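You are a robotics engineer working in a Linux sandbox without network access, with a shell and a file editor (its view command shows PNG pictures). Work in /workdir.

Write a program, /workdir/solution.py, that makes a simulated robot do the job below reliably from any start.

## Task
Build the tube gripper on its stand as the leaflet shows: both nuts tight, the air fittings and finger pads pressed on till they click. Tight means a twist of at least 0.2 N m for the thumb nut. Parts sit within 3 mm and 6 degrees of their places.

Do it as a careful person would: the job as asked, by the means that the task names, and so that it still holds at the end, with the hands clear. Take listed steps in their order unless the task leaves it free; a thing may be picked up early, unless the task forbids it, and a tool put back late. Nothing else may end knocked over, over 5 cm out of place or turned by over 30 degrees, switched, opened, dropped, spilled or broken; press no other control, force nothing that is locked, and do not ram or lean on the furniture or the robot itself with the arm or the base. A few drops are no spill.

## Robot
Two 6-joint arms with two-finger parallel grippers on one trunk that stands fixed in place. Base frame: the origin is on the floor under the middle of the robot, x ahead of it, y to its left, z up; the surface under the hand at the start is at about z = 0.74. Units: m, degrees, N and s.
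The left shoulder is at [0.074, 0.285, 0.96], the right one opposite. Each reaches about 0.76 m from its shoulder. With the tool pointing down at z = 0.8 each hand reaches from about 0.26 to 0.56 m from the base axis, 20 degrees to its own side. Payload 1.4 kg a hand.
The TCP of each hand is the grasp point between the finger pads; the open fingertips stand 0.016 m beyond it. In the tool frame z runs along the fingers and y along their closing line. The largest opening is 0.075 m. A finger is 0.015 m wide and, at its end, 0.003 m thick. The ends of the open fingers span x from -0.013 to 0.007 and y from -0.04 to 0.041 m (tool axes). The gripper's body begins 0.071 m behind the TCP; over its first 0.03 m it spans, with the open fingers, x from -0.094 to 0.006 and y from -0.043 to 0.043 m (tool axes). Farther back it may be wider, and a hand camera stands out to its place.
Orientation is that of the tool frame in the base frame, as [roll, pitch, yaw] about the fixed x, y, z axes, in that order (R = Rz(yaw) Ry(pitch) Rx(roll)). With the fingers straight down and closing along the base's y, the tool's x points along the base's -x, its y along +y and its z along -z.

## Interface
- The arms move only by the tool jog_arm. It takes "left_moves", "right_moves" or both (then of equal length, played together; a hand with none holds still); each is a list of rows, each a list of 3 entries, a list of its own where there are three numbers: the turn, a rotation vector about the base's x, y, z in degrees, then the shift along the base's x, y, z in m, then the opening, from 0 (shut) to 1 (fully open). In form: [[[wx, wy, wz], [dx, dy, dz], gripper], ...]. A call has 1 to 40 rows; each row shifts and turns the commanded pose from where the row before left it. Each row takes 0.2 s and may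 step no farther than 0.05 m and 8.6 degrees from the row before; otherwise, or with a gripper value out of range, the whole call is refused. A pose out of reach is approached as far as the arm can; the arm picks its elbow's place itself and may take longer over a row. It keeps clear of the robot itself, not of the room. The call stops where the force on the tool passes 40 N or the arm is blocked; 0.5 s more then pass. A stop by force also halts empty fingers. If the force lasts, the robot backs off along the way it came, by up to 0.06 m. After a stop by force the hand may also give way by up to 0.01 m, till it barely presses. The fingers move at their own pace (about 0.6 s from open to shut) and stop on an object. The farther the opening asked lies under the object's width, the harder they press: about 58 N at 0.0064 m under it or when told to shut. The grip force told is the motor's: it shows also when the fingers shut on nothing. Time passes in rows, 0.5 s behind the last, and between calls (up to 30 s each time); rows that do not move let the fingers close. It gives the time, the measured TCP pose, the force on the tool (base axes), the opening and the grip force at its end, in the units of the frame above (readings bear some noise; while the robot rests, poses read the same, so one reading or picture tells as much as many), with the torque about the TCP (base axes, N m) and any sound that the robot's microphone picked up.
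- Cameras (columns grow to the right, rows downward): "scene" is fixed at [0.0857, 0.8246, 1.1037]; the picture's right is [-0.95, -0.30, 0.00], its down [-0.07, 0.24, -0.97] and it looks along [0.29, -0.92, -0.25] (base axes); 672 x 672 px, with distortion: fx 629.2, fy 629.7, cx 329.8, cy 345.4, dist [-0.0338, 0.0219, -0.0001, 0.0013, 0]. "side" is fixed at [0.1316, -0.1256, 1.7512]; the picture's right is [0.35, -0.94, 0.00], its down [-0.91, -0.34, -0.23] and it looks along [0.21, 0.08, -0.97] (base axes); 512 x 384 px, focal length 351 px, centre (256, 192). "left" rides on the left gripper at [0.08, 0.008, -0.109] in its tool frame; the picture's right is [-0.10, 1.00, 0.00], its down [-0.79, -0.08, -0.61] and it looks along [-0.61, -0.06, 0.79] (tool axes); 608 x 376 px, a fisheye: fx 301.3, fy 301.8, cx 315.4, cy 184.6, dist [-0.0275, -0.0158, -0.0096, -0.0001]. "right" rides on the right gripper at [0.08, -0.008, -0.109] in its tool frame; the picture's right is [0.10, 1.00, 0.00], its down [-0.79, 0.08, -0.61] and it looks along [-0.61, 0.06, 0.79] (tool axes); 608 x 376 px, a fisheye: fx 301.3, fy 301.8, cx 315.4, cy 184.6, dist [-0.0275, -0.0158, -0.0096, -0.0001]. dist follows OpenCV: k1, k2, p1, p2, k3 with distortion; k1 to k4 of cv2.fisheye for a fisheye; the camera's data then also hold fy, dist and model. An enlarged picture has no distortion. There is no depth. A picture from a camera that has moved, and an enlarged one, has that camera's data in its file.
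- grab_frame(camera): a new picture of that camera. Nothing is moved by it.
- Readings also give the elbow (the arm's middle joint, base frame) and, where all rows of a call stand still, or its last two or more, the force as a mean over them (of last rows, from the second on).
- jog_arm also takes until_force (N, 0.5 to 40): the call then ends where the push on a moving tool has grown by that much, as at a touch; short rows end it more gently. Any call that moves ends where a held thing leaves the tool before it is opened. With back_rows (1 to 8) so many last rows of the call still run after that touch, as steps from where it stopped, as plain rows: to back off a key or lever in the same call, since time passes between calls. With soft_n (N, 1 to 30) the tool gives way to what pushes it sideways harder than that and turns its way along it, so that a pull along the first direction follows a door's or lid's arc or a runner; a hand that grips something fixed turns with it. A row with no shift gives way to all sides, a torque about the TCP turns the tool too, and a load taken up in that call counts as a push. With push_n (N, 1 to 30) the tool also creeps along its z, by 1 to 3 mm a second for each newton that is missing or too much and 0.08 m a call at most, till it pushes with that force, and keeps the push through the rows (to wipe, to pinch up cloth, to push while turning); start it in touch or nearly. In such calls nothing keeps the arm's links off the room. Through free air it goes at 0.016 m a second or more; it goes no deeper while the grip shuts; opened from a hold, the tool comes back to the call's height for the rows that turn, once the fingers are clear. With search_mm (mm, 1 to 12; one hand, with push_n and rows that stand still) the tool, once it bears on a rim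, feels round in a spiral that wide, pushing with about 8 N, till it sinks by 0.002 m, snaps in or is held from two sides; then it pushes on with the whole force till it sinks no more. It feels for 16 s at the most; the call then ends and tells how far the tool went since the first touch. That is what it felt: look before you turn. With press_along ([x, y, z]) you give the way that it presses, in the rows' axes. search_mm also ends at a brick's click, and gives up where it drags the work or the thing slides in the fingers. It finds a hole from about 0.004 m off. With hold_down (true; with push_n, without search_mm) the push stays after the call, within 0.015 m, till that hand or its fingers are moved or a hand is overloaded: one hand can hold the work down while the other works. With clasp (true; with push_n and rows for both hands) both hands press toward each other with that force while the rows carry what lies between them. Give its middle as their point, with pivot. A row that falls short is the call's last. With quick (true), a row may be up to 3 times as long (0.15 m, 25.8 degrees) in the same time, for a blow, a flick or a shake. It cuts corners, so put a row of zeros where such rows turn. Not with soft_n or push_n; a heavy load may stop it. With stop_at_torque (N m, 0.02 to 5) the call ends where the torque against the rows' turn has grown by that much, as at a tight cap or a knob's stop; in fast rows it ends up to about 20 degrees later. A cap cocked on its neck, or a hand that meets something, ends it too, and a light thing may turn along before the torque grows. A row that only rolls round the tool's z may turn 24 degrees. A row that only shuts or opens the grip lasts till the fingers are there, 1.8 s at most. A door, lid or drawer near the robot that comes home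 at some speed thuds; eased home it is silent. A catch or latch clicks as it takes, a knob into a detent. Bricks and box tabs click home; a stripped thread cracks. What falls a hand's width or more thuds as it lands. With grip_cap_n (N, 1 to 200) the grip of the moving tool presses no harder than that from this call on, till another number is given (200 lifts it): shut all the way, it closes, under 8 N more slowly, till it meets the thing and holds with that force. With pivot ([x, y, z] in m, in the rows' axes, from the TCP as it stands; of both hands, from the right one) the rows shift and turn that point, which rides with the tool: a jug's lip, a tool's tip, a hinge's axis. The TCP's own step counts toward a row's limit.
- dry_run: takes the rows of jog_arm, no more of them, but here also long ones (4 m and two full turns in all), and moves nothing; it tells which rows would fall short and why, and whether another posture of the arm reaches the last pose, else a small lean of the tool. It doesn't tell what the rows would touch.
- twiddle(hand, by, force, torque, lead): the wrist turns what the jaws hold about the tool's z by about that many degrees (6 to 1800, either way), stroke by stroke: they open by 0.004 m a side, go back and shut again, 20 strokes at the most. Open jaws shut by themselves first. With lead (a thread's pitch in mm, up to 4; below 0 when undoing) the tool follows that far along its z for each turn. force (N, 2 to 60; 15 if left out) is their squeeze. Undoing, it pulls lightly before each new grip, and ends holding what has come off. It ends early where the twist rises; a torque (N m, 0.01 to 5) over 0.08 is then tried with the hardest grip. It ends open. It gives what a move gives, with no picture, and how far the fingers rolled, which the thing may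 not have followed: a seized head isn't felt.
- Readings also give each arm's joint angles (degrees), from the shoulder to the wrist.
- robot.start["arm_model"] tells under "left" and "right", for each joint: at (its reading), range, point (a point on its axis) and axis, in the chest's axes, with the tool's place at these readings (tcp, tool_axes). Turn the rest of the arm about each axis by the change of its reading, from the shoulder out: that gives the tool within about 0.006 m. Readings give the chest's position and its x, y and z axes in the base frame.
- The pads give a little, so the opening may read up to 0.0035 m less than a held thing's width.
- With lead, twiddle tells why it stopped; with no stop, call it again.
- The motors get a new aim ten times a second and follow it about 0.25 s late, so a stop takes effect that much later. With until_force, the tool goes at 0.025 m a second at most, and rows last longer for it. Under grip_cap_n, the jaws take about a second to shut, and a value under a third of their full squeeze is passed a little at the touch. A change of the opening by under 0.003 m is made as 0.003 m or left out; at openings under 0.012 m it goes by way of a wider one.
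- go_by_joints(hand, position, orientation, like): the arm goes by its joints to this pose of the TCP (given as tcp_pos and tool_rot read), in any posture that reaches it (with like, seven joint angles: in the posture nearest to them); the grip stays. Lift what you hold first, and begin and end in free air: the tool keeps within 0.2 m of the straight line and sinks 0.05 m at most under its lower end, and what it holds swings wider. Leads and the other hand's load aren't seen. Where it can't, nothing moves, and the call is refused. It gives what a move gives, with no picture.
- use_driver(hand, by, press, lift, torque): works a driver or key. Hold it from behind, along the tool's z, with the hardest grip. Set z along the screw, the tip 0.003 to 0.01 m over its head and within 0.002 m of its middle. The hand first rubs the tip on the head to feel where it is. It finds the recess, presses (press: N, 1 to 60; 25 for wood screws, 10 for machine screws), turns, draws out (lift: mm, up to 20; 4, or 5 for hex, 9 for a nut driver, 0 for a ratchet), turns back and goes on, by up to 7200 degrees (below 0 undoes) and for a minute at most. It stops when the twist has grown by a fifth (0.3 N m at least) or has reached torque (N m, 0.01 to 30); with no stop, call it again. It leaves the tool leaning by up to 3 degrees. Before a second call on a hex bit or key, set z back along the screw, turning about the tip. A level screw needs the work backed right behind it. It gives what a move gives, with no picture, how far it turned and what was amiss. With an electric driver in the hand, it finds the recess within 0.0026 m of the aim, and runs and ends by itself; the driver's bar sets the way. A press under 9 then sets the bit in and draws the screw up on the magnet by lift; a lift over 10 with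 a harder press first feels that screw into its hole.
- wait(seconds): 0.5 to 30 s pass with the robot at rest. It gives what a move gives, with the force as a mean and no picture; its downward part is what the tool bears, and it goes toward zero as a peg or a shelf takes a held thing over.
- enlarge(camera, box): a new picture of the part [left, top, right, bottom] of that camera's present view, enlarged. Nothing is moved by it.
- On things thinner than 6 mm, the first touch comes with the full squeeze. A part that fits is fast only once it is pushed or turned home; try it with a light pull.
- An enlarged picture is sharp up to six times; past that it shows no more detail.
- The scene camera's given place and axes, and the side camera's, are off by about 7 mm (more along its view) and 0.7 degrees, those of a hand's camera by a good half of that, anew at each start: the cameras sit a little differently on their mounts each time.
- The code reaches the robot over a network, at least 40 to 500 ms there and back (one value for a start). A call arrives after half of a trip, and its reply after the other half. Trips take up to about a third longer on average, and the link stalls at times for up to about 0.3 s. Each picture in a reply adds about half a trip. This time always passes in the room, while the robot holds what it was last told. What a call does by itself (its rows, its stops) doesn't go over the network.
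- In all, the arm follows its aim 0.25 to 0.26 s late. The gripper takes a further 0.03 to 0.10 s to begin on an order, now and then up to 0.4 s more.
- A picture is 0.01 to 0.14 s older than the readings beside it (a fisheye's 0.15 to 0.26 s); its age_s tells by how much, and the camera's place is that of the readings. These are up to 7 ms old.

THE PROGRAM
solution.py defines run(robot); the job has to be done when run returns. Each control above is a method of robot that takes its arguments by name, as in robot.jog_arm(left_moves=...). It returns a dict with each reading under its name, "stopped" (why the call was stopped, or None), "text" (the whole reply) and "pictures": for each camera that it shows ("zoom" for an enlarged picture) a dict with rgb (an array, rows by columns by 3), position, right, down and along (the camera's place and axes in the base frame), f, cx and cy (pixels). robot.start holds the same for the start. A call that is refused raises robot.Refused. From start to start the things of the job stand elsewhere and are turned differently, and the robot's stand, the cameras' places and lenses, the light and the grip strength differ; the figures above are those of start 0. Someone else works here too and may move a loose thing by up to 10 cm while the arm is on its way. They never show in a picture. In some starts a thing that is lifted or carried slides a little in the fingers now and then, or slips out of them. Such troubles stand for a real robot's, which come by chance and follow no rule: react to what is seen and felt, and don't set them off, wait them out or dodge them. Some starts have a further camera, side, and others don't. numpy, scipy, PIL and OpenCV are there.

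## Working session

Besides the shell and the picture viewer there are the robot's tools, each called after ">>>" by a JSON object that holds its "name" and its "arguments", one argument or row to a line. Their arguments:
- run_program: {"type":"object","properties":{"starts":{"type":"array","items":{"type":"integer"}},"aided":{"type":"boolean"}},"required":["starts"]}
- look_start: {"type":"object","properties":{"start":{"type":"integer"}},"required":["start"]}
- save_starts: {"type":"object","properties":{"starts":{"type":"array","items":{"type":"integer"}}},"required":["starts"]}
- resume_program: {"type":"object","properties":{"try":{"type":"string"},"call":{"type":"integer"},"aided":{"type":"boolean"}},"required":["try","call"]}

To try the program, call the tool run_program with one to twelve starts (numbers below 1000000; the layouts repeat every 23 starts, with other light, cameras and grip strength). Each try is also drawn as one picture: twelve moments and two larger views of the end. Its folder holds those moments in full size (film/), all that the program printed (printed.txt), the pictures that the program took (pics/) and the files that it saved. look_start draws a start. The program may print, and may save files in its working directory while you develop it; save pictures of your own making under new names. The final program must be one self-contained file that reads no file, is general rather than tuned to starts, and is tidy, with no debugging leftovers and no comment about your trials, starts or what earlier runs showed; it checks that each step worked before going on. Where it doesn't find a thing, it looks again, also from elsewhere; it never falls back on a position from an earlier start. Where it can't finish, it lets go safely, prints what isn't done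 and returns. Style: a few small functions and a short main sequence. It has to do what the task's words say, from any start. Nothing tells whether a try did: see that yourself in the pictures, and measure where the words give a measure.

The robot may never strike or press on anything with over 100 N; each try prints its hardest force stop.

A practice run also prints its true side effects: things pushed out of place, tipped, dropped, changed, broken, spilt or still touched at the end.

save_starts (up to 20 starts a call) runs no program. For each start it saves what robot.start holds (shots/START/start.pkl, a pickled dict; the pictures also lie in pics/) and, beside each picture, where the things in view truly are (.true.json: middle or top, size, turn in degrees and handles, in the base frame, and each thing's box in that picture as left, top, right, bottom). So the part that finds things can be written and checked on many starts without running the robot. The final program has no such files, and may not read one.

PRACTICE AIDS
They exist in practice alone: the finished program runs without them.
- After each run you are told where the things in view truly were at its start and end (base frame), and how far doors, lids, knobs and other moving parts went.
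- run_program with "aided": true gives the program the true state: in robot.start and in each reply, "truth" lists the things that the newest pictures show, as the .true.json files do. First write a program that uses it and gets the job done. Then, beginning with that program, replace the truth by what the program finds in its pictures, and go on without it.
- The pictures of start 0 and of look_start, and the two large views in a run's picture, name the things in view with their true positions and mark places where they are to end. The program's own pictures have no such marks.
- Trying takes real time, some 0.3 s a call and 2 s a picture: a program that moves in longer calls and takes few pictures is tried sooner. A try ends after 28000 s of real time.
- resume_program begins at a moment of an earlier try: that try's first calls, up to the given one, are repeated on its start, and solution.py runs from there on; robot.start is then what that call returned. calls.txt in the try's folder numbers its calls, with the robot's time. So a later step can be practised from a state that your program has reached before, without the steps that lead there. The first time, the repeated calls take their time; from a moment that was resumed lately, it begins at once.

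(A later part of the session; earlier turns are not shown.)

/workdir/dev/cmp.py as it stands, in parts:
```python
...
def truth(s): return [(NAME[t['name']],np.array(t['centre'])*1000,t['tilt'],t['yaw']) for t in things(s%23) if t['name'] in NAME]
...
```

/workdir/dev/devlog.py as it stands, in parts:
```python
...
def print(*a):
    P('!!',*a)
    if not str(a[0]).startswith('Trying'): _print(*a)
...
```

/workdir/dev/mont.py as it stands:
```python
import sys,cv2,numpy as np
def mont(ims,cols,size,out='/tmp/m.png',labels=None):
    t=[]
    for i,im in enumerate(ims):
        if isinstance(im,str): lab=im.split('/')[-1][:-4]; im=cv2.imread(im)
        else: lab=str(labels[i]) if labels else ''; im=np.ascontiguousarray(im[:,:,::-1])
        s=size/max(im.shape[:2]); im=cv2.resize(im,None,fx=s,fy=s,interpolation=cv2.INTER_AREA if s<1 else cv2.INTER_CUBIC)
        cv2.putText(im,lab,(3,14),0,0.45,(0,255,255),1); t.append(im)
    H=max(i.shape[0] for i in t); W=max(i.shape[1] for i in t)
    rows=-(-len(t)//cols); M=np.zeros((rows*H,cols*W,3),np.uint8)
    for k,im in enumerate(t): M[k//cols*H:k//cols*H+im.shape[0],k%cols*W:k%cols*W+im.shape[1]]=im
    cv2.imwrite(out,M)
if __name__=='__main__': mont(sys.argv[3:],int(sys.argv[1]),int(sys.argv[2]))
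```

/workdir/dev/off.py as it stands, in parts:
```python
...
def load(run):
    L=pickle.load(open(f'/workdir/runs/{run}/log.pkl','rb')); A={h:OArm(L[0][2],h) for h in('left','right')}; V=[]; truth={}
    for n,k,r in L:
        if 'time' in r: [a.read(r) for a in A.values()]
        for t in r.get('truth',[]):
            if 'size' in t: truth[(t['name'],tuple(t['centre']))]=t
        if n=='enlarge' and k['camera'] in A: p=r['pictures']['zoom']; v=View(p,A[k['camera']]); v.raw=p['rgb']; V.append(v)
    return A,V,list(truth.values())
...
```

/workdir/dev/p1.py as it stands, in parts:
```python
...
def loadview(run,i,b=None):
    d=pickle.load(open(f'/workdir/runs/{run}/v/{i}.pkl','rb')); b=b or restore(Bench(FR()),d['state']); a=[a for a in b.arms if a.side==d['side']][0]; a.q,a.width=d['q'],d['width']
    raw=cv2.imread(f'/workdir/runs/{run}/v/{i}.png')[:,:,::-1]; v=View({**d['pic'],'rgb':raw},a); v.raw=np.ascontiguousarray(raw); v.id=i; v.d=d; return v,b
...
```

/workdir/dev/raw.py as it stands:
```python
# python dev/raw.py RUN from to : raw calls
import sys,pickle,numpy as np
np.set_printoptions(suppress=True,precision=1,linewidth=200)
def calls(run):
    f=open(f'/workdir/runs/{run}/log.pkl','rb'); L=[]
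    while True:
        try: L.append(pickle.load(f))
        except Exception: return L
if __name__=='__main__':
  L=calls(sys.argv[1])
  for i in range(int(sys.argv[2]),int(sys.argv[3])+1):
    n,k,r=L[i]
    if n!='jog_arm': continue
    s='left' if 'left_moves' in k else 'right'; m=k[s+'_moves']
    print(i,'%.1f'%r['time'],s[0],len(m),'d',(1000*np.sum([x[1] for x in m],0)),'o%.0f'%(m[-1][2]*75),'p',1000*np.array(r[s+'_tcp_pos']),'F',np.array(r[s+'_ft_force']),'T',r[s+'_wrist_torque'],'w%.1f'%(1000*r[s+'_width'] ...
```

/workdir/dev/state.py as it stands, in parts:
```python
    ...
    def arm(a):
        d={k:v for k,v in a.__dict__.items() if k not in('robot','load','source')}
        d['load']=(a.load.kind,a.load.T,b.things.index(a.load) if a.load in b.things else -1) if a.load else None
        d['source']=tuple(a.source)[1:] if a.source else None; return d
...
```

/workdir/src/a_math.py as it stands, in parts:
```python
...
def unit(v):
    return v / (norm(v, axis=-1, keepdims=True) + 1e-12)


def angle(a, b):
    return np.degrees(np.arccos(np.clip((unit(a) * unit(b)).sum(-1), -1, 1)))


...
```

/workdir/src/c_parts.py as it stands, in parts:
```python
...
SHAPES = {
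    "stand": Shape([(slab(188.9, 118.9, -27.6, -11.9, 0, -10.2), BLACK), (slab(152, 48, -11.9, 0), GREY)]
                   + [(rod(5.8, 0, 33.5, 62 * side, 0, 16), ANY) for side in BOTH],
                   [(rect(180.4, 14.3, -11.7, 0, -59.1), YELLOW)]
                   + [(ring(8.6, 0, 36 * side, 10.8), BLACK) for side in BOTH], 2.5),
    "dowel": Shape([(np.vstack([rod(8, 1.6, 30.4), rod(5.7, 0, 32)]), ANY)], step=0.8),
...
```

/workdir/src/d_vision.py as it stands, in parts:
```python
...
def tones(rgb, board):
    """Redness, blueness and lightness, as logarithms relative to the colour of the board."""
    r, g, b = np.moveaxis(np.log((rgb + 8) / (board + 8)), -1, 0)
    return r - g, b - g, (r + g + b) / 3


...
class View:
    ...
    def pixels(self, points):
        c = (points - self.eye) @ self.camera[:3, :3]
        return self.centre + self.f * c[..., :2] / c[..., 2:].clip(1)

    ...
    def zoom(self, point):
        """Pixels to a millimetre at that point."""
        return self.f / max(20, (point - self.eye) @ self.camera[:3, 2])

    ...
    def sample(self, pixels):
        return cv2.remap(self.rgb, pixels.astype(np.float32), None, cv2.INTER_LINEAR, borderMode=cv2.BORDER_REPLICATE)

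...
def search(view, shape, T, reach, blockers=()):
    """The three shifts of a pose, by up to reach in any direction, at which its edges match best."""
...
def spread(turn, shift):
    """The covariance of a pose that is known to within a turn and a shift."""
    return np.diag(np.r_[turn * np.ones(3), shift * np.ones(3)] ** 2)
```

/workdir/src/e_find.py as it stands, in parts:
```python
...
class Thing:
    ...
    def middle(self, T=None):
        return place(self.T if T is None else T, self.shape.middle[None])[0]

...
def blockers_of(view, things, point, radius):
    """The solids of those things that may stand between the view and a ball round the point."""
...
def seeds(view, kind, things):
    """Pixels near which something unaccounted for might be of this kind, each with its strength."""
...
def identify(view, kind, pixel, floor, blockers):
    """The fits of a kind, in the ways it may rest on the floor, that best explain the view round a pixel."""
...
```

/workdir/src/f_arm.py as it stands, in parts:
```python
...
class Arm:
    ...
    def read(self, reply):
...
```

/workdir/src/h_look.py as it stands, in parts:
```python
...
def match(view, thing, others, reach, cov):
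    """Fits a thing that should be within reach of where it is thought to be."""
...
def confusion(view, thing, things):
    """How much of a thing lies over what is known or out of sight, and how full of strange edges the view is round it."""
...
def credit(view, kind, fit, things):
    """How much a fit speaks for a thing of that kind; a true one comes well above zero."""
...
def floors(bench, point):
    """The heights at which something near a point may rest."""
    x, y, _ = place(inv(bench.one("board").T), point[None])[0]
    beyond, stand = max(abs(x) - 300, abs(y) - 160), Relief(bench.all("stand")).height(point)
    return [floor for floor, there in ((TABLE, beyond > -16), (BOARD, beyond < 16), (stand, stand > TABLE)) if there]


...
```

View /tmp/m.png

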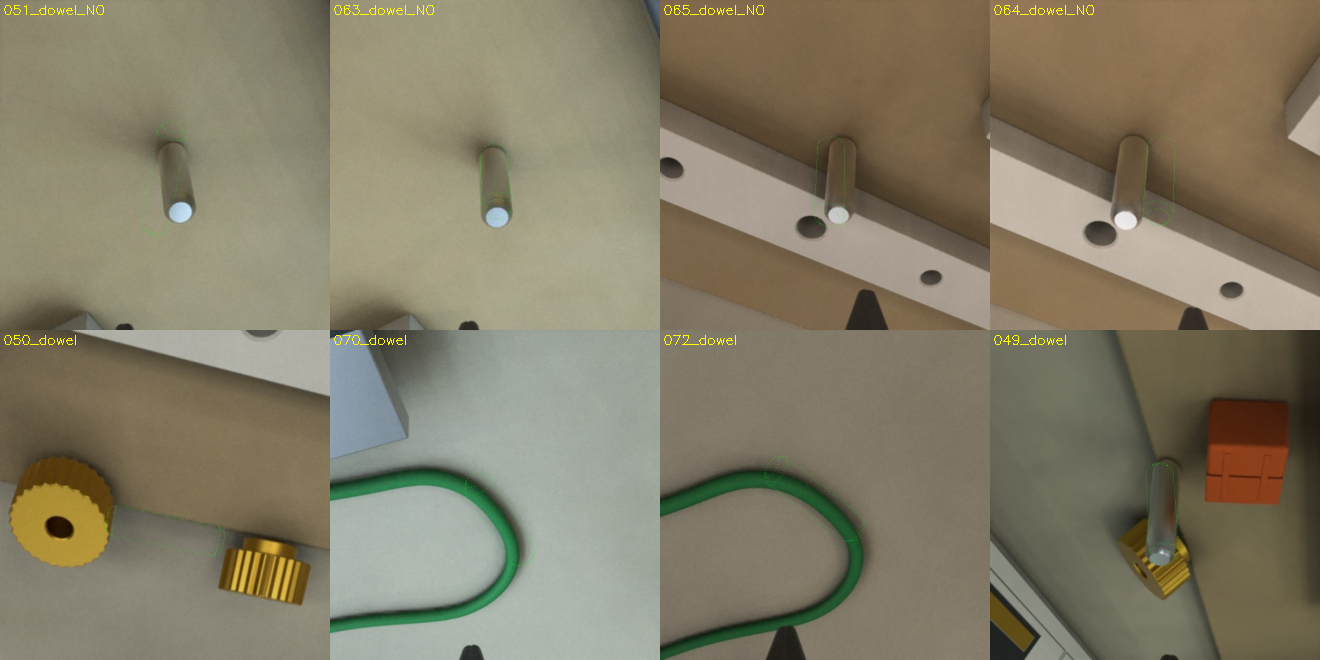

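```bash
cd /workdir; cat > /tmp/dw.py <<'E'
exec(open('/workdir/dev/cmp.py').read().split("if __name__=='__main__':\n  for d")[0])
import os
rows=[]
for d in sorted(glob.glob('/workdir/runs/03[56]_*'))[int(sys.argv[1])::2]:
    run=d.split('/')[-1]; s=int(run.split('start')[1]); ids=[]
    for l in open(d+'/log.txt'):
        m=re.search(r'inspect dowel (\w+) v (\d+)',l)
        if m:
            i=int(m[2]); ids.append(i)
            for j in (i-1,i-2):
                p=pickle.load(open(f'{d}/v/{j}.pkl','rb'))
                if abs(p['radius']-SHAPES['dowel'].radius-26)<.1 and not os.path.exists(f'{d}/s/{j:03d}_dowel.jpg') and not os.path.exists(f'{d}/s/{j:03d}_dowel_NO.jpg'): ids.append(j)
                else: break
    for i in ids[:22]:
        try: v,b=loadview(run,i)
        except Exception as e: continue
        p=v.d['point']; others=[t for t in b.things if not(t.kind=='dowel' and norm(t.middle()-p)<25)]; bl=blockers_of(v,others,p,36); e=v.pixels(p[None])[0]
        sp=sorted((x for _,x in seeds(v,'dowel',others)),key=lambda x:norm(x-e))[:1]
        fits=[f for px in [e]+[x for x in sp if 5<norm(x-e)/v.zoom(p)<28] for fl in floors(b,p) for f in identify(v,'dowel',px,fl,bl)[:2]]
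        if not fits: continue
        f=max(fits,key=by_merit); f=match(v,Thing('dowel',f.T),others,8,spread(4,4)); t=Thing('dowel',f.T)
        ov,cl=confusion(v,t,others); middle,axis=t.middle(),t.T[:3,2]
        grid=middle+np.arange(-26,27)[:,None,None]*axis+np.outer(np.linspace(-3.5,3.5,12),unit(np.cross(axis,v.eye-middle)))
        red,blue,light=tones(v.sample(v.pixels(grid)),v.arm.board_colour)
        ch=sum(abs(x-x[16:37].mean(0)).mean(1) for x in(2*blue,light)); ends=min(ch[:7].mean(),ch[-7:].mean())/(ch[16:37].mean()+.02)
        dist=min(norm((c-middle)[:2]) for k,c,_,_ in truth(s) if k=='dowel')
        print('%s %s %3d d%3.0f tilt%3.0f sup %.2f merit %3.0f ends %.1f b88 %.2f b98 %.2f red %.2f ov %.2f cl %.2f cr %.2f'%('T' if dist<26 else 'F',run[1:3]+run[9:],i,dist,angle(axis,Z),f.support,f.merit,ends,np.percentile(blue[10:43],88),np.percentile(blue[8:45],98),np.median(red[12:41]),ov,cl,credit(v,'dowel',f,others)),flush=True)
E
(python /tmp/dw.py 0 > /tmp/o1 2>&1 &); python /tmp/dw.py 1 > /tmp/o2 2>&1; sleep 8; cat /tmp/o1 /tmp/o2 | grep '^T' | sort -k6 | awk '{print}' | cut -c1-110 | sed 's/.*sup/& /' | awk -F'sup' '{split($2,a," "); if (a[1]<0.76 || $0 ~ /cr -/ || $0 ~ /cr 0.[01]/ || $0 ~ /tilt [5-9][0-9]/) print}'; cat /tmp/o1 /tmp/o2 | grep -c '^T'; cat /tmp/o1 /tmp/o2 | grep '^F' | awk -F'sup' '{split($2,a," "); if (a[1]>0.52) print}'; cat /tmp/o1 /tmp/o2 | grep -c '^F'
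```

```text
T 367  53 d 13 tilt  0 sup  0.73 merit  45 ends 1.7 b88 0.19 b98 0.31 red -0.07 ov 0.00 cl 0.28 cr 0.28
T 362  63 d  2 tilt  0 sup  0.82 merit  52 ends 2.1 b88 0.09 b98 0.28 red 0.02 ov 0.00 cl 0.14 cr -0.63
T 362  51 d  3 tilt  0 sup  0.82 merit  52 ends 2.3 b88 0.08 b98 0.28 red 0.02 ov 0.00 cl 0.14 cr -0.61
T 368  64 d 18 tilt  0 sup  0.84 merit  56 ends 1.2 b88 0.20 b98 0.30 red -0.00 ov 0.71 cl 0.11 cr -0.12
T 363  49 d  8 tilt  0 sup  0.84 merit  62 ends 1.1 b88 0.20 b98 0.28 red -0.05 ov 0.51 cl 0.29 cr 0.07
T 368  65 d 18 tilt  0 sup  0.85 merit  56 ends 1.3 b88 0.19 b98 0.31 red -0.00 ov 0.73 cl 0.11 cr -0.12
T 3616  55 d  1 tilt  0 sup  0.85 merit  56 ends 2.3 b88 0.18 b98 0.29 red 0.01 ov 0.41 cl 0.20 cr 0.19
T 350  61 d 10 tilt  0 sup  0.86 merit  55 ends 1.1 b88 0.23 b98 0.32 red -0.02 ov 0.54 cl 0.19 cr 0.06
T 3510  97 d 10 tilt 83 sup  0.57 merit  39 ends 1.9 b88 0.30 b98 0.32 red -0.09 ov 0.00 cl 0.23 cr 0.05
T 3510  48 d  6 tilt 84 sup  0.54 merit  36 ends 1.8 b88 0.30 b98 0.32 red -0.09 ov 0.00 cl 0.27 cr 0.01
T 3510  99 d  7 tilt 88 sup  0.48 merit  23 ends 7.6 b88 0.15 b98 0.20 red -0.05 ov 0.00 cl 0.14 cr 0.23
T 3610  50 d  8 tilt 89 sup  0.76 merit  58 ends 2.3 b88 0.31 b98 0.32 red -0.09 ov 0.00 cl 0.25 cr 0.33
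T 3510  65 d  8 tilt 89 sup  0.77 merit  59 ends 2.5 b88 0.31 b98 0.32 red -0.09 ov 0.00 cl 0.27 cr 0.39
T 3510  88 d 17 tilt 90 sup  0.39 merit  19 ends 0.8 b88 0.11 b98 0.15 red -0.05 ov 0.00 cl 0.27 cr -0.34
T 3510  98 d  8 tilt 93 sup  0.62 merit  39 ends 2.1 b88 0.31 b98 0.32 red -0.10 ov 0.00 cl 0.28 cr 0.16
T 3618  65 d  5 tilt 94 sup  0.57 merit  38 ends 2.8 b88 0.29 b98 0.30 red -0.11 ov 0.00 cl 0.30 cr 0.24
T 3610  58 d 14 tilt 95 sup  0.40 merit  20 ends 5.1 b88 0.20 b98 0.22 red -0.06 ov 0.00 cl 0.18 cr 0.15
42
F 350  47 d176 tilt 91 sup 0.77 merit  29 ends 7.0 b88 0.02 b98 0.17 red 0.00 ov 0.15 cl 0.18 cr -0.48
F 350  51 d 98 tilt 89 sup 0.55 merit  34 ends 1.0 b88 0.26 b98 0.29 red -0.11 ov 0.00 cl 0.24 cr -0.15
F 350  50 d 96 tilt 80 sup 0.76 merit  39 ends 1.1 b88 0.27 b98 0.29 red -0.12 ov 0.00 cl 0.28 cr 0.08
F 3616  53 d224 tilt 95 sup 0.76 merit  22 ends 2.2 b88 -0.00 b98 0.00 red 0.02 ov 0.00 cl 0.20 cr -0.68
F 362  52 d380 tilt 88 sup 0.65 merit  46 ends 2.8 b88 0.12 b98 0.14 red 0.01 ov 0.77 cl 0.19 cr -0.24
F 362  67 d378 tilt 93 sup 0.60 merit  34 ends 3.2 b88 0.10 b98 0.16 red 0.02 ov 0.76 cl 0.17 cr -0.21
F 362  68 d100 tilt100 sup 0.56 merit  35 ends 1.0 b88 0.24 b98 0.26 red -0.09 ov 0.00 cl 0.29 cr -0.14
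F 3510  63 d136 tilt 83 sup 0.56 merit  27 ends 1.1 b88 0.26 b98 0.27 red -0.11 ov 0.00 cl 0.32 cr -0.12
F 3510  87 d132 tilt 82 sup 0.61 merit  24 ends 1.0 b88 0.26 b98 0.28 red -0.11 ov 0.00 cl 0.27 cr -0.08
F 360  50 d131 tilt 92 sup 0.53 merit  34 ends 25.8 b88 0.16 b98 0.17 red -0.09 ov 0.12 cl 0.15 cr 0.28
F 360  61 d145 tilt  7 sup 0.58 merit  25 ends 1.9 b88 0.13 b98 0.14 red -0.06 ov 0.71 cl 0.14 cr -0.37
F 3614  50 d215 tilt 92 sup 0.56 merit  37 ends 7.8 b88 0.09 b98 0.15 red -0.02 ov 0.11 cl 0.18 cr -0.69
F 3618  50 d417 tilt 89 sup 0.71 merit  27 ends 2.7 b88 0.01 b98 0.15 red 0.00 ov 0.00 cl 0.15 cr -0.65
F 3618  60 d330 tilt 90 sup 0.72 merit  19 ends 5.7 b88 0.24 b98 0.25 red 0.81 ov 1.00 cl 0.12 cr -0.29
F 3618  63 d415 tilt 89 sup 0.73 merit  26 ends 2.9 b88 0.01 b98 0.14 red 0.01 ov 0.00 cl 0.14 cr -0.57
F 363  50 d369 tilt 92 sup 0.65 merit  43 ends 0.9 b88 0.21 b98 0.21 red -0.09 ov 0.00 cl 0.29 cr -0.06
F 368  62 d340 tilt 88 sup 0.64 merit  35 ends 1.7 b88 0.14 b98 0.27 red 0.59 ov 0.44 cl 0.20 cr -0.17
F 368  66 d195 tilt 94 sup 0.69 merit  49 ends 0.9 b88 0.21 b98 0.22 red -0.09 ov 0.00 cl 0.29 cr -0.03
F 368  69 d278 tilt 83 sup 0.68 merit  25 ends 7.4 b88 0.29 b98 0.32 red -0.12 ov 1.00 cl 0.12 cr -0.33
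F 368  68 d273 tilt 88 sup 0.69 merit  21 ends 1.3 b88 0.01 b98 0.02 red 0.00 ov 0.03 cl 0.16 cr -0.94
F 368  67 d270 tilt 95 sup 0.55 merit  36 ends 2.0 b88 0.14 b98 0.15 red -0.06 ov 0.04 cl 0.18 cr 0.06
58
```

```bash
cd /workdir; cat /tmp/o1 /tmp/o2 | grep '^F' | grep -E "(362  70|368  72|362  69|368  71|362  79)"; cd runs; grep -n "body" 036_start10/log.txt | cut -c1-170 | head -30; grep -A3 -B6 "arm stopped" 036_start10/log.txt | head -24 | cut -c1-220
```

```text
F 362  70 d453 tilt 85 sup 0.46 merit  26 ends 5.1 b88 0.12 b98 0.15 red -0.64 ov 0.00 cl 0.21 cr 0.21
F 362  69 d451 tilt 88 sup 0.41 merit  22 ends 2.9 b88 0.15 b98 0.16 red -0.28 ov 0.00 cl 0.19 cr 0.11
F 362  79 d454 tilt 83 sup 0.45 merit  25 ends 4.5 b88 0.12 b98 0.15 red -0.67 ov 0.00 cl 0.20 cr 0.20
F 368  72 d455 tilt 88 sup 0.46 merit  25 ends 3.5 b88 0.15 b98 0.16 red -0.86 ov 0.00 cl 0.27 cr 0.21
F 368  71 d436 tilt 88 sup 0.43 merit  23 ends 3.6 b88 0.15 b98 0.16 red -0.49 ov 0.00 cl 0.25 cr 0.18
4:[97 185s c69] inspect body True v 30 [509.3 382.1 811.8] moved 3.2 tilt 0.0 sup 0.73 col 0.87 credit 0.28
74:[278 513s c151] CHECK step 3 body 278
76:[278 513s c153] plan body [509. 382. 812.] left skew [ 0. -0. -0.] w 29.6 open 45.6 45.6 tilt 0.0 0.0 q [ 16.  52.  66.  64.  -2. -62.] [-20.  45.  70.  68.  -1.  73.]
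78:[281 521s c154]    obs body v 73 sup 0.73 col 0.85 turn [ 0.3 -0.   0.2] shift [-0.5  0.8  0.6]
79:[289 530s c156]    hold body v 74 sup 0.25 col 0.87 turn [-0.5  0.2 -0.2] shift [ 1.3 -0.3  0.2]
81:[296 543s c157]    hold body v 76 sup 0.66 col 0.89 turn [ 0.1  0.1 -0. ] shift [-0.   0.  -0.1]
89:[317 571s c161] sighted body None
91:[323 585s c170] inspect body False v 82 [578.  -35.2 787.5] moved 0.0 tilt 45.0 sup 0.16 col 0.57 credit -0.29
92:[350 633s c194] inspect body False v 91 [591.7  44.2 767.8] moved 0.0 tilt 47.0 sup 0.18 col 0.81 credit -0.27
94:[453 827s c250] !! Trying again: no body is to be seen
101:[705 1316s c385] inspect body False v 200 [ 565.  -204.3  787.1] moved 65.8 tilt 4.0 sup 0.25 col 0.92 credit -0.20
103:[705 1316s c385] !! Trying again: no body is to be seen
105:[816 1536s c458] inspect body True v 234 [483.  240.1 848.2] moved 122.3 tilt 39.0 sup 0.73 col 0.91 credit 0.28
107:[816 1536s c463] plan body [483. 240. 848.] left skew [-0.  0. -0.] w 42.0 open 58.0 58.0 tilt 6.0 1.0 q [-13.  39.  74.  69.   5.  75.] [-1. 40. 85. 59. -0. 96.] ('s
109:[819 1561s c463]    obs body v 235 sup 0.64 col 0.98 turn [-0.6  0.1  0.2] shift [-1.2 -1.4 -0.2]
110:[826 1569s c465]    hold body v 236 sup 0.23 col 0.76 turn [0.4 0.1 0. ] shift [ 0.3 -0.9 -1.8]
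112:[829 1575s c466]    hold body v 237 sup 0.66 col 0.98 turn [-0.1 -0.  -0. ] shift [-0.  0. -0.]
114:[836 1584s c466] plan body [488. 351. 806.] left skew [-0. -0.  0.] w 42.0 open 58.0 58.0 tilt 59.0 15.0 q [ -13.   46.   84.   63.  -60. -102.] [-14.  35.  76.  57. 
116:[839 1592s c467]    obs body v 238 sup 0.65 col 0.88 turn [ 0.5  0.2 -0.3] shift [-1.1 -1.8 -0.3]
122:[856 1616s c472] inspect body True v 240 [485.4 381.1 811.2] moved 0.2 tilt 0.0 sup 0.69 col 0.90 credit 0.24
124:[856 1616s c473] plan body [485. 381. 811.] left skew [-0.  0.  0.] w 42.0 open 58.0 58.0 tilt 15.0 15.0 q [ 11.  39.  79.  61. -16. -77.] [-14.  35.  76.  57.  -4. -
126:[859 1623s c473]    obs body v 241 sup 0.67 col 0.90 turn [ 0.   0.4 -0. ] shift [-0.4  1.5  0.5]
127:[869 1634s c475]    hold body v 242 sup 0.23 col 0.52 turn [ 0.1 -0.  -0. ] shift [ 0.3 -0.9  0. ]
129:[876 1645s c476]    hold body v 244 sup 0.73 col 0.83 turn [-0.   0.1 -0.1] shift [-0.1 -0.  -0.2]
136:[889 1661s c477] sighted body [ 0.3 -0.  -0.1 -0.5 -0.3  1. ]
137:[889 1661s c478] DONE body failures 4 1148s
[350 633s c194] inspect body False v 91 [591.7  44.2 767.8] moved 0.0 tilt 47.0 sup 0.18 col 0.81 credit -0.27
[453 827s c250] - recover
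[453 827s c250] !! Trying again: no body is to be seen
[453 827s c250] - survey
[565 1050s c302]    > stopped in row 4 (left hand): the held thing left the tool; the commanded pose is now the measured one
[565 1050s c302] - recover
[565 1050s c302] !! Trying again: the left arm stopped: stopped in row 4 (left hand): the held thing left the tool; the commanded pose is now the measured one
[565 1050s c302] - survey
[567 1052s c302]    anchor before [ 0. -0.  0. -0. -0.  0.] after [ 0.  0. -0.  0.  0.  0.]
[705 1316s c385] inspect body False v 200 [ 565.  -204.3  787.1] moved 65.8 tilt 4.0 sup 0.25 col 0.92 credit -0.20
--
[833 1580s c466]     push [-0.  -0.  -1.5] left [-1.1  0.6  3.6] F [2.1, -0.7, -0.9] w 41.8
[836 1584s c466] plan body [488. 351. 806.] left skew [-0. -0.  0.] w 42.0 open 58.0 58.0 tilt 59.0 15.0 q [ -13.   46.   84.   63.  -60. -102.] [-14.  35.  76.  57.  -4. -12.] final
[836 1584s c466] - pick
[839 1592s c467]    obs body v 238 sup 0.65 col 0.88 turn [ 0.5  0.2 -0.3] shift [-1.1 -1.8 -0.3]
[846 1601s c467]    > stopped in row 4 (left hand): the held thing left the tool; the commanded pose is now the measured one
[846 1601s c467] - recover
[846 1601s c467] !! Trying again: the left arm stopped: stopped in row 4 (left hand): the held thing left the tool; the commanded pose is now the measured one
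[848 1604s c467] - survey
[850 1606s c467]    anchor before [-0.  -0.1 -0.6  0.3 -0.  -0. ] after [-0.1 -0.2  0.2 -0.2 -0.   0.2]
[856 1616s c472] inspect body True v 240 [485.4 381.1 811.2] moved 0.2 tilt 0.0 sup 0.69 col 0.90 credit 0.24
--
[1196 2344s c521] - insert
[1196 2344s c526] plan blue fitting [451.  -1. 760.] left skew [-0.  0. -0.] w 13.3 open 19.3 29.3 tilt 22.0 75.0 q [-39.  46.  91.  24.   4.  55.] [-45.  46. 116.  11. -76. 100.] final
```

```bash
cd /workdir/runs; sed -n 76,90p 036_start10/log.txt | cut -c1-170; rm -f /tmp/m.png; python ../dev/mont.py 4 330 036_start10/s/074_* 036_start10/s/076_* 036_start10/s/077_* 036_start10/v/78.png 036_start10/v/79.png 036_start10/v/80.png 036_start10/s/234_* 036_start10/s/242_*
```

```text
[278 513s c153] plan body [509. 382. 812.] left skew [ 0. -0. -0.] w 29.6 open 45.6 45.6 tilt 0.0 0.0 q [ 16.  52.  66.  64.  -2. -62.] [-20.  45.  70.  68.  -1.  73.] fi
[278 513s c153] - pick
[281 521s c154]    obs body v 73 sup 0.73 col 0.85 turn [ 0.3 -0.   0.2] shift [-0.5  0.8  0.6]
[289 530s c156]    hold body v 74 sup 0.25 col 0.87 turn [-0.5  0.2 -0.2] shift [ 1.3 -0.3  0.2]
[292 539s c157]    fit stand v 75 sup 0.94 col 0.76 turn [-0.   0.1  0. ] shift [-0.1  1.   2.2]
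[296 543s c157]    hold body v 76 sup 0.66 col 0.89 turn [ 0.1  0.1 -0. ] shift [-0.   0.  -0.1]
[298 545s c158]    fit stand v 77 sup 0.85 col 0.77 turn [-0.6 -0.9  0.3] shift [0.5 0.1 0.7]
[303 551s c158]     push [-0. -0. -2.] left [ 0.  -0.4 -4.4] F [1.2, 0.0, -2.6] w 29.6
[304 553s c158]     push [-0. -0. -5.] left [-0.6  0.2  1.4] F [0.4, -0.7, 2.7] w 29.6
[305 554s c158]     push [-0. -0. -2.] left [-0.6  0.8 -1.1] F [1.7, -0.6, -1.6] w 29.6
[311 562s c159]    fit stand v 78 sup 0.63 col 0.48 turn [ 0.4  0.1 -0.2] shift [ 1.5  0.2 -3.4]
[314 566s c159]    fit stand v 79 sup 0.66 col 0.47 turn [-0.1  0.4 -0.1] shift [-0.9 -0.2  0.5]
[317 571s c161]    fit stand v 80 sup 0.55 col 0.53 turn [0.3 0.1 0.3] shift [ 0.  -1.7  0.4]
[317 571s c161] sighted body None
[317 571s c161] - survey
```

View /tmp/m.png

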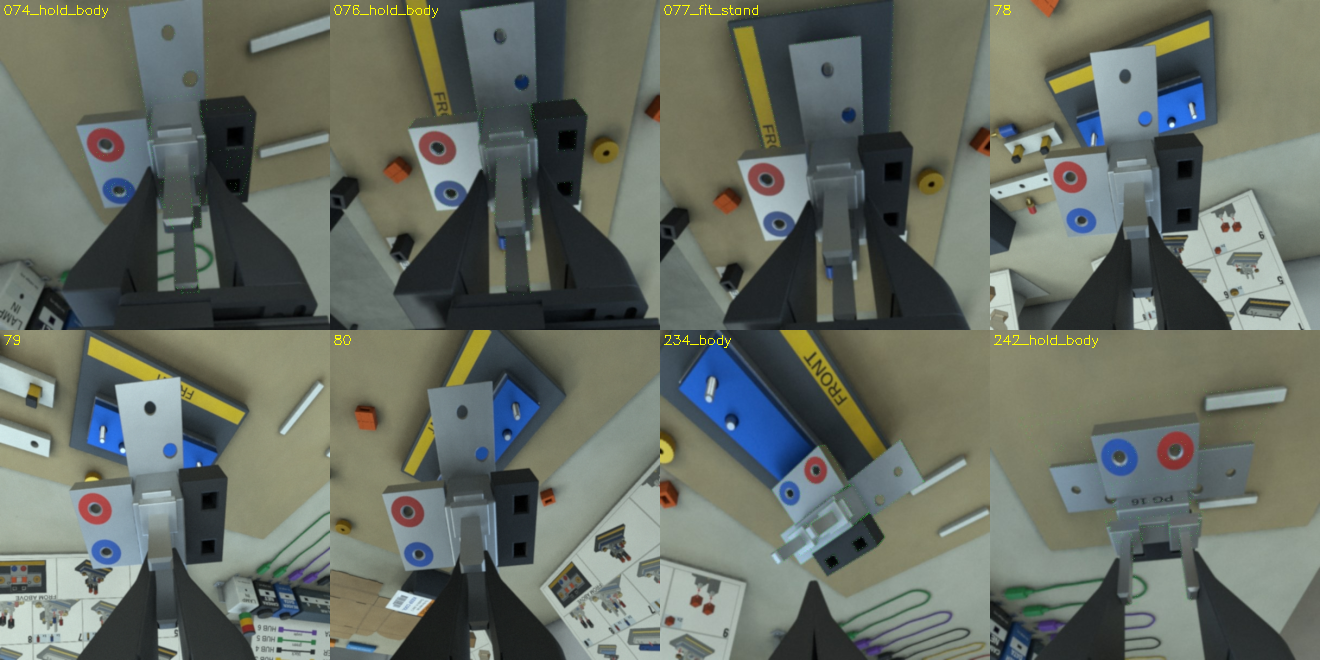

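```bash
cd /workdir/runs; for s in 9 14 16 12; do echo == $s; grep -E "plan sensor|obs sensor|hold sensor|!!|inspect sensor|sighted sensor" 036_start$s/log.txt | sed -n '1,17p' | cut -c1-165 | sed 's/skew [^]]*\]//; s/ c[0-9]*\]/]/; s/Trying again: //' ; done
```

```text
== 9
[138 264s] inspect sensor True v 42 [427.4 -40.1 773.4] moved 2.6 tilt 2.0 sup 0.84 col 0.88 credit 0.13
[144 273s] inspect sensor True v 44 [433.3   2.8 774.5] moved 4.5 tilt 2.0 sup 0.84 col 0.88 credit 0.19
[567 1110s] plan sensor [427. -40. 773.] left  w 10 open 26.0 26.0 tilt 29.0 30.0 q [-45.  46.  84.  27. -17. -40.] [-26.  25. 100.  39. -26. 
[570 1117s]    obs sensor v 111 sup 0.85 col 0.86 turn [-0.2 -0.2 -1.9] shift [-1.4  1.3  2.5]
[580 1127s] !! the fingers missed the sensor
[580 1127s] plan sensor [433.   3. 775.] left  w 10 open 26.0 26.0 tilt 31.0 30.0 q [-41.  39.  97.  18. -16. -37.] [-26.  25. 100.  39. -26. 
[583 1129s]    obs sensor v 112 sup 0.89 col 0.90 turn [ 2.6 -1.7 -0.7] shift [-2.2  5.2  0.3]
[590 1135s] !! the fingers do not get down beside the sensor
[592 1138s] plan sensor [426. -39. 776.] left  w 10 open 26.0 26.0 tilt 28.0 30.0 q [-44.  45.  85.  26. -16. -38.] [-26.  25. 100.  39. -26. 
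[595 1140s]    obs sensor v 113 sup 0.77 col 0.86 turn [-0.1 -0.4 -0.4] shift [-0.5 -0.7 -0. ]
[602 1146s] !! the fingers do not get down beside the sensor
[604 1148s] plan sensor [431.   8. 775.] left  w 10 open 26.0 21.0 tilt 28.0 30.0 q [-40.  41.  93.  22. -16. -35.] [-26.  26. 100.  38. -26. -59
[607 1151s]    obs sensor v 114 sup 0.83 col 0.91 turn [ 0.2  0.  -0.3] shift [-0.1 -0.3 -0.6]
[614 1157s] !! the fingers do not get down beside the sensor
[616 1159s] plan sensor [426. -40. 776.] left  w 10 open 26.0 26.0 tilt 28.0 30.0 q [-44.  45.  85.  26. -16. -38.] [-26.  25. 100.  39. -26. -60
[619 1162s]    obs sensor v 115 sup 0.74 col 0.86 turn [-1.2  1.2 -0.9] shift [ 1.   0.3 -2.1]
[626 1167s] !! the fingers do not get down beside the sensor
== 14
[146 335s] inspect sensor True v 44 [ 457.3 -121.6  772. ] moved 2.1 tilt 3.0 sup 0.84 col 0.91 credit 0.14
[152 345s] inspect sensor True v 46 [458.5 -78.2 772.6] moved 3.1 tilt 2.0 sup 0.84 col 0.89 credit 0.14
[509 1135s] plan sensor [ 457. -122.  772.] right  w 8 open 24.0 24.0 tilt 3.0 0.0 q [ 31.  53.  70.  55.  -1. -64.] [ 55.  43.  87.  44.  -1.
[513 1149s]    obs sensor v 99 sup 0.81 col 0.87 turn [ 0.3 -2.4  0.8] shift [ 0.1 -2.1  1.1]
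[520 1156s]    hold sensor v 100 sup 0.74 col 0.86 turn [ 0.7  0.6 -0.6] shift [-0.7 -0.4 -0.4]
[523 1161s]    hold sensor v 101 sup 0.72 col 0.89 turn [-0.1  0.3 -0. ] shift [-0.1  0.1 -0.1]
[528 1168s] plan sensor [330.   3. 773.] left  w 10 open 26.0 21.0 tilt 15.0 15.0 q [-47.  38.  95.  41. -15. -77.] [-27.  49.  60.  56.  -8. -26
[532 1179s]    obs sensor v 102 sup 0.11 col 0.31 turn [0. 0. 0.] shift [0. 0. 0.]
[538 1188s] inspect sensor True v 104 [306.9  -6.9 757.2] moved 30.2 tilt 86.0 sup 0.94 col 0.97 credit 0.49
[538 1188s] plan sensor [307.  -7. 757.] left  w 10 open 29.5 26.0 tilt 26.0 60.0 q [-70.  49.  96.  38. -26.  80.] [-23.  24. 152. -44. -45. 
[541 1200s]    obs sensor v 105 sup 0.90 col 0.99 turn [-8.   0.  -0.4] shift [1.2 3.1 1.9]
[548 1208s]    hold sensor v 106 sup 0.69 col 0.92 turn [ 0.2  0.7 -0.8] shift [ 3.2 -0.2  2.8]
[551 1216s]    hold sensor v 107 sup 0.74 col 0.94 turn [ 0.  -0.1 -0. ] shift [0.4 0.1 0.3]
[556 1222s] plan sensor [402. 268. 776.] left  w 10 open 26.0 21.0 tilt 15.0 15.0 q [ -6.  25. 117.  23.  -9. -34.] [-27.  49.  60.  56.  -8. 
[559 1226s]    obs sensor v 108 sup 0.52 col 0.75 turn [ 3.1  0.3 -1.1] shift [ 6.8  1.9 -2. ]
[565 1234s] !! the fingers missed the sensor
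[567 1236s] plan sensor [459. -78. 773.] right  w 8 open 24.0 24.0 tilt 13.0 15.0 q [ 31.  48.  77.  43. -12. -62.] [50. 38. 94. 39. 14. 76.] 
== 16
[149 332s] inspect sensor True v 45 [423.4 -66.5 774.6] moved 4.3 tilt 2.0 sup 0.86 col 0.86 credit 0.16
[158 350s] inspect sensor True v 48 [423.8 -18.  773.4] moved 2.2 tilt 3.0 sup 0.80 col 0.84 credit 0.18
[482 1071s] plan sensor [423. -67. 775.] left  w 10 open 26.0 21.0 tilt 15.0 15.0 q [-46.  60.  56.  51. -10. -43.] [-24.  35.  83.  47.  -7. 
[485 1077s]    obs sensor v 101 sup 0.82 col 0.73 turn [ 8.3 -1.8 -0.6] shift [-4.1  3.3  1.1]
[493 1085s]    hold sensor v 102 sup 0.84 col 0.74 turn [-0.4 -0.4  0.4] shift [-6.3 -0.3 -1.3]
[500 1094s]    hold sensor v 104 sup 0.73 col 0.20 turn [ 0.1  0.2 -0.1] shift [ 0.9 -1.7 -1.1]
[500 1094s] !! the sensor has slid too far in the fingers
[505 1101s]    hold sensor v 105 sup 0.73 col 0.79 turn [ 1.3 -1.2 -0.4] shift [0.9 1.7 8.5]
[521 1125s] sighted sensor [ 0.2 -1.  -0.1 -0.2  0.  12.3]
[521 1125s] plan sensor [462. 132. 859.] left  w 10 open 26.0 21.0 tilt 15.0 15.0 q [-23.  34.  83.  47.  -5. -21.] [-24.  35.  84.  46.  -6. 
[524 1132s]    obs sensor v 109 sup 0.32 col 0.01 turn [-0. -0.  0.] shift [0. 0. 0.]
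[527 1135s] inspect sensor False v 110 [462.1 132.  858.7] moved 0.0 tilt 1.0 sup 0.28 col 0.11 credit -0.40
[527 1135s] !! the sensor is not where it was
[536 1151s] sighted sensor [ 0.3 -1.1 -0.2 -0.2 -0.  12.3]
[536 1151s] plan sensor [462. 132. 859.] left  w 10 open 26.0 21.0 tilt 16.0 15.0 q [-23.  34.  83.  47.  -5. -21.] [-24.  35.  84.  46.  -6. 
[539 1157s]    obs sensor v 114 sup 0.26 col 0.00 turn [-0. -0. -0.] shift [0. 0. 0.]
[542 1160s] inspect sensor False v 115 [462.3 132.5 859. ] moved 0.0 tilt 1.0 sup 0.25 col 0.08 credit -0.43
== 12
[139 324s] inspect sensor True v 43 [454.5 -11.3 774.5] moved 4.2 tilt 1.0 sup 0.88 col 0.84 credit 0.17
[145 335s] inspect sensor True v 45 [452.9  33.9 774.8] moved 4.2 tilt 1.0 sup 0.86 col 0.84 credit 0.16
[456 1045s] plan sensor [454. -11. 775.] left  w 10 open 26.0 21.0 tilt 15.0 15.0 q [-38.  57.  61.  51. -10. -34.] [-15.  35.  85.  48.  -6. 
[459 1050s]    obs sensor v 99 sup 0.84 col 0.84 turn [ 2.4 -0.9 -1.1] shift [-2.3  3.   0.1]
[466 1058s]    hold sensor v 100 sup 0.77 col 0.88 turn [ 3.9 -0.  -2.7] shift [-2.2 -0.4  3.7]
[472 1066s]    hold sensor v 102 sup 0.89 col 0.77 turn [-4.   0.1  0.4] shift [ 4.2  1.  -7.9]
[481 1077s]    hold sensor v 104 sup 0.85 col 0.78 turn [-0.1  0.  -0. ] shift [-0.1 -0.   0.1]
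[508 1109s]    hold sensor v 106 sup 0.83 col 0.50 turn [0.1 0.4 0.1] shift [ 0.3 -0.5 -0.4]
[562 1175s] !! the sensor does not go in
[567 1182s]    hold sensor v 108 sup 0.76 col 0.88 turn [ 0.6  0.1 -0. ] shift [-0.   0.2  0.2]
[586 1213s] sighted sensor None
[586 1213s] plan sensor [453.  34. 775.] left  w 10 open 26.0 21.0 tilt 15.0 15.0 q [-34.  50.  74.  44.  -9. -30.] [-15.  35.  84.  48.  -5. 
[589 1220s]    obs sensor v 112 sup 0.86 col 0.85 turn [-2.2  0.7 -1.7] shift [-3.4  3.   0.5]
[596 1228s]    hold sensor v 113 sup 0.74 col 0.95 turn [2.4 1.1 0.6] shift [-1.7  0.3  1.2]
[603 1237s]    hold sensor v 115 sup 0.89 col 0.80 turn [ 0.2 -0.2  0. ] shift [-0.1 -0.1  0.1]
[615 1253s] sighted sensor [-0.2 -0.2 -0.   0.  -0.1 -0.8]
[615 1253s] plan sensor [454.  -8. 792.] left  w 10 open 26.0 21.0 tilt 13.0 15.0 q [-37.  58.  56.  57.  -9. -33.] [-19.  37.  80.  50.  -6. 
```

```bash
cd /workdir/runs; python ../dev/raw.py 036_start9 571 580 2>&1 | cut -c1-170 | tail -11; rm -f /tmp/m.png; python ../dev/mont.py 5 270 036_start9/s/111_* 036_start9/s/113_* 036_start16/s/101_* 036_start16/s/102_* 036_start16/s/104_* 036_start16/s/105_*  036_start12/s/099_* 036_start12/s/100_* 036_start12/s/102_* 036_start12/s/106_* 036_start14/s/101_* 036_start14/s/102_* 036_start14/s/107_* 036_start14/s/108_* 036_start16/s/108_*
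```

```text
571 1118.4 l 1 d [ -1.3   1.3 -12.6] o26 p [430.9 -31.1 834.6] F [-0.7  0.1  0.7] T [0.09, 0.04, 0.06] w26.0  
572 1119.2 l 1 d [-4.7 -1.2  0.9] o26 p [425.2 -28.5 828.4] F [ 4.2 -4.2 -0.2] T [0.03, 0.11, 0.01] w26.0  
573 1120.0 l 1 d [-3.7 -5.9  6.7] o26 p [421.4 -35.  835.6] F [-5.3  5.8 -1.1] T [-0.07, 0.01, 0.02] w26.0  
574 1120.7 l 1 d [-0.9 -2.3  3.7] o26 p [420.5 -37.9 839.5] F [ 1.2 -1.4 -0.8] T [0.02, 0.03, -0.02] w26.0  
575 1121.7 l 2 d [  0.2  -0.8 -29.6] o26 p [422.3 -40.5 818.2] F [ 1.1 -0.6  1.3] T [0.04, 0.08, 0.0] w26.0  
576 1122.4 l 1 d [-1.4  0.8 -4.9] o26 p [420.6 -39.1 812.1] F [1.  0.6 1. ] T [0.01, 0.04, -0.01] w26.0  
577 1123.2 l 1 d [-0.8  0.4 -2.7] o26 p [419.4 -38.5 807.5] F [-5.9  6.7  0.2] T [-0.02, -0.06, -0.01] w26.0  
578 1124.2 l 1 d [0 0 0] o0 p [420.5 -39.2 807.6] F [ 0.9 -0.2  0.7] T [0.05, 0.0, -0.01] w0.0  
579 1125.7 l 4 d [1.1 4.8 1.4] o26 p [419.9 -35.  809.2] F [-1.8  1.7 -0.3] T [0.02, -0.05, -0.02] w26.0  
580 1126.7 l 2 d [ 0.   0.5 25.1] o26 p [418.3 -31.9 826. ] F [ 2.1 -0.3 -2.5] T [0.04, -0.04, 0.02] w26.0  
```

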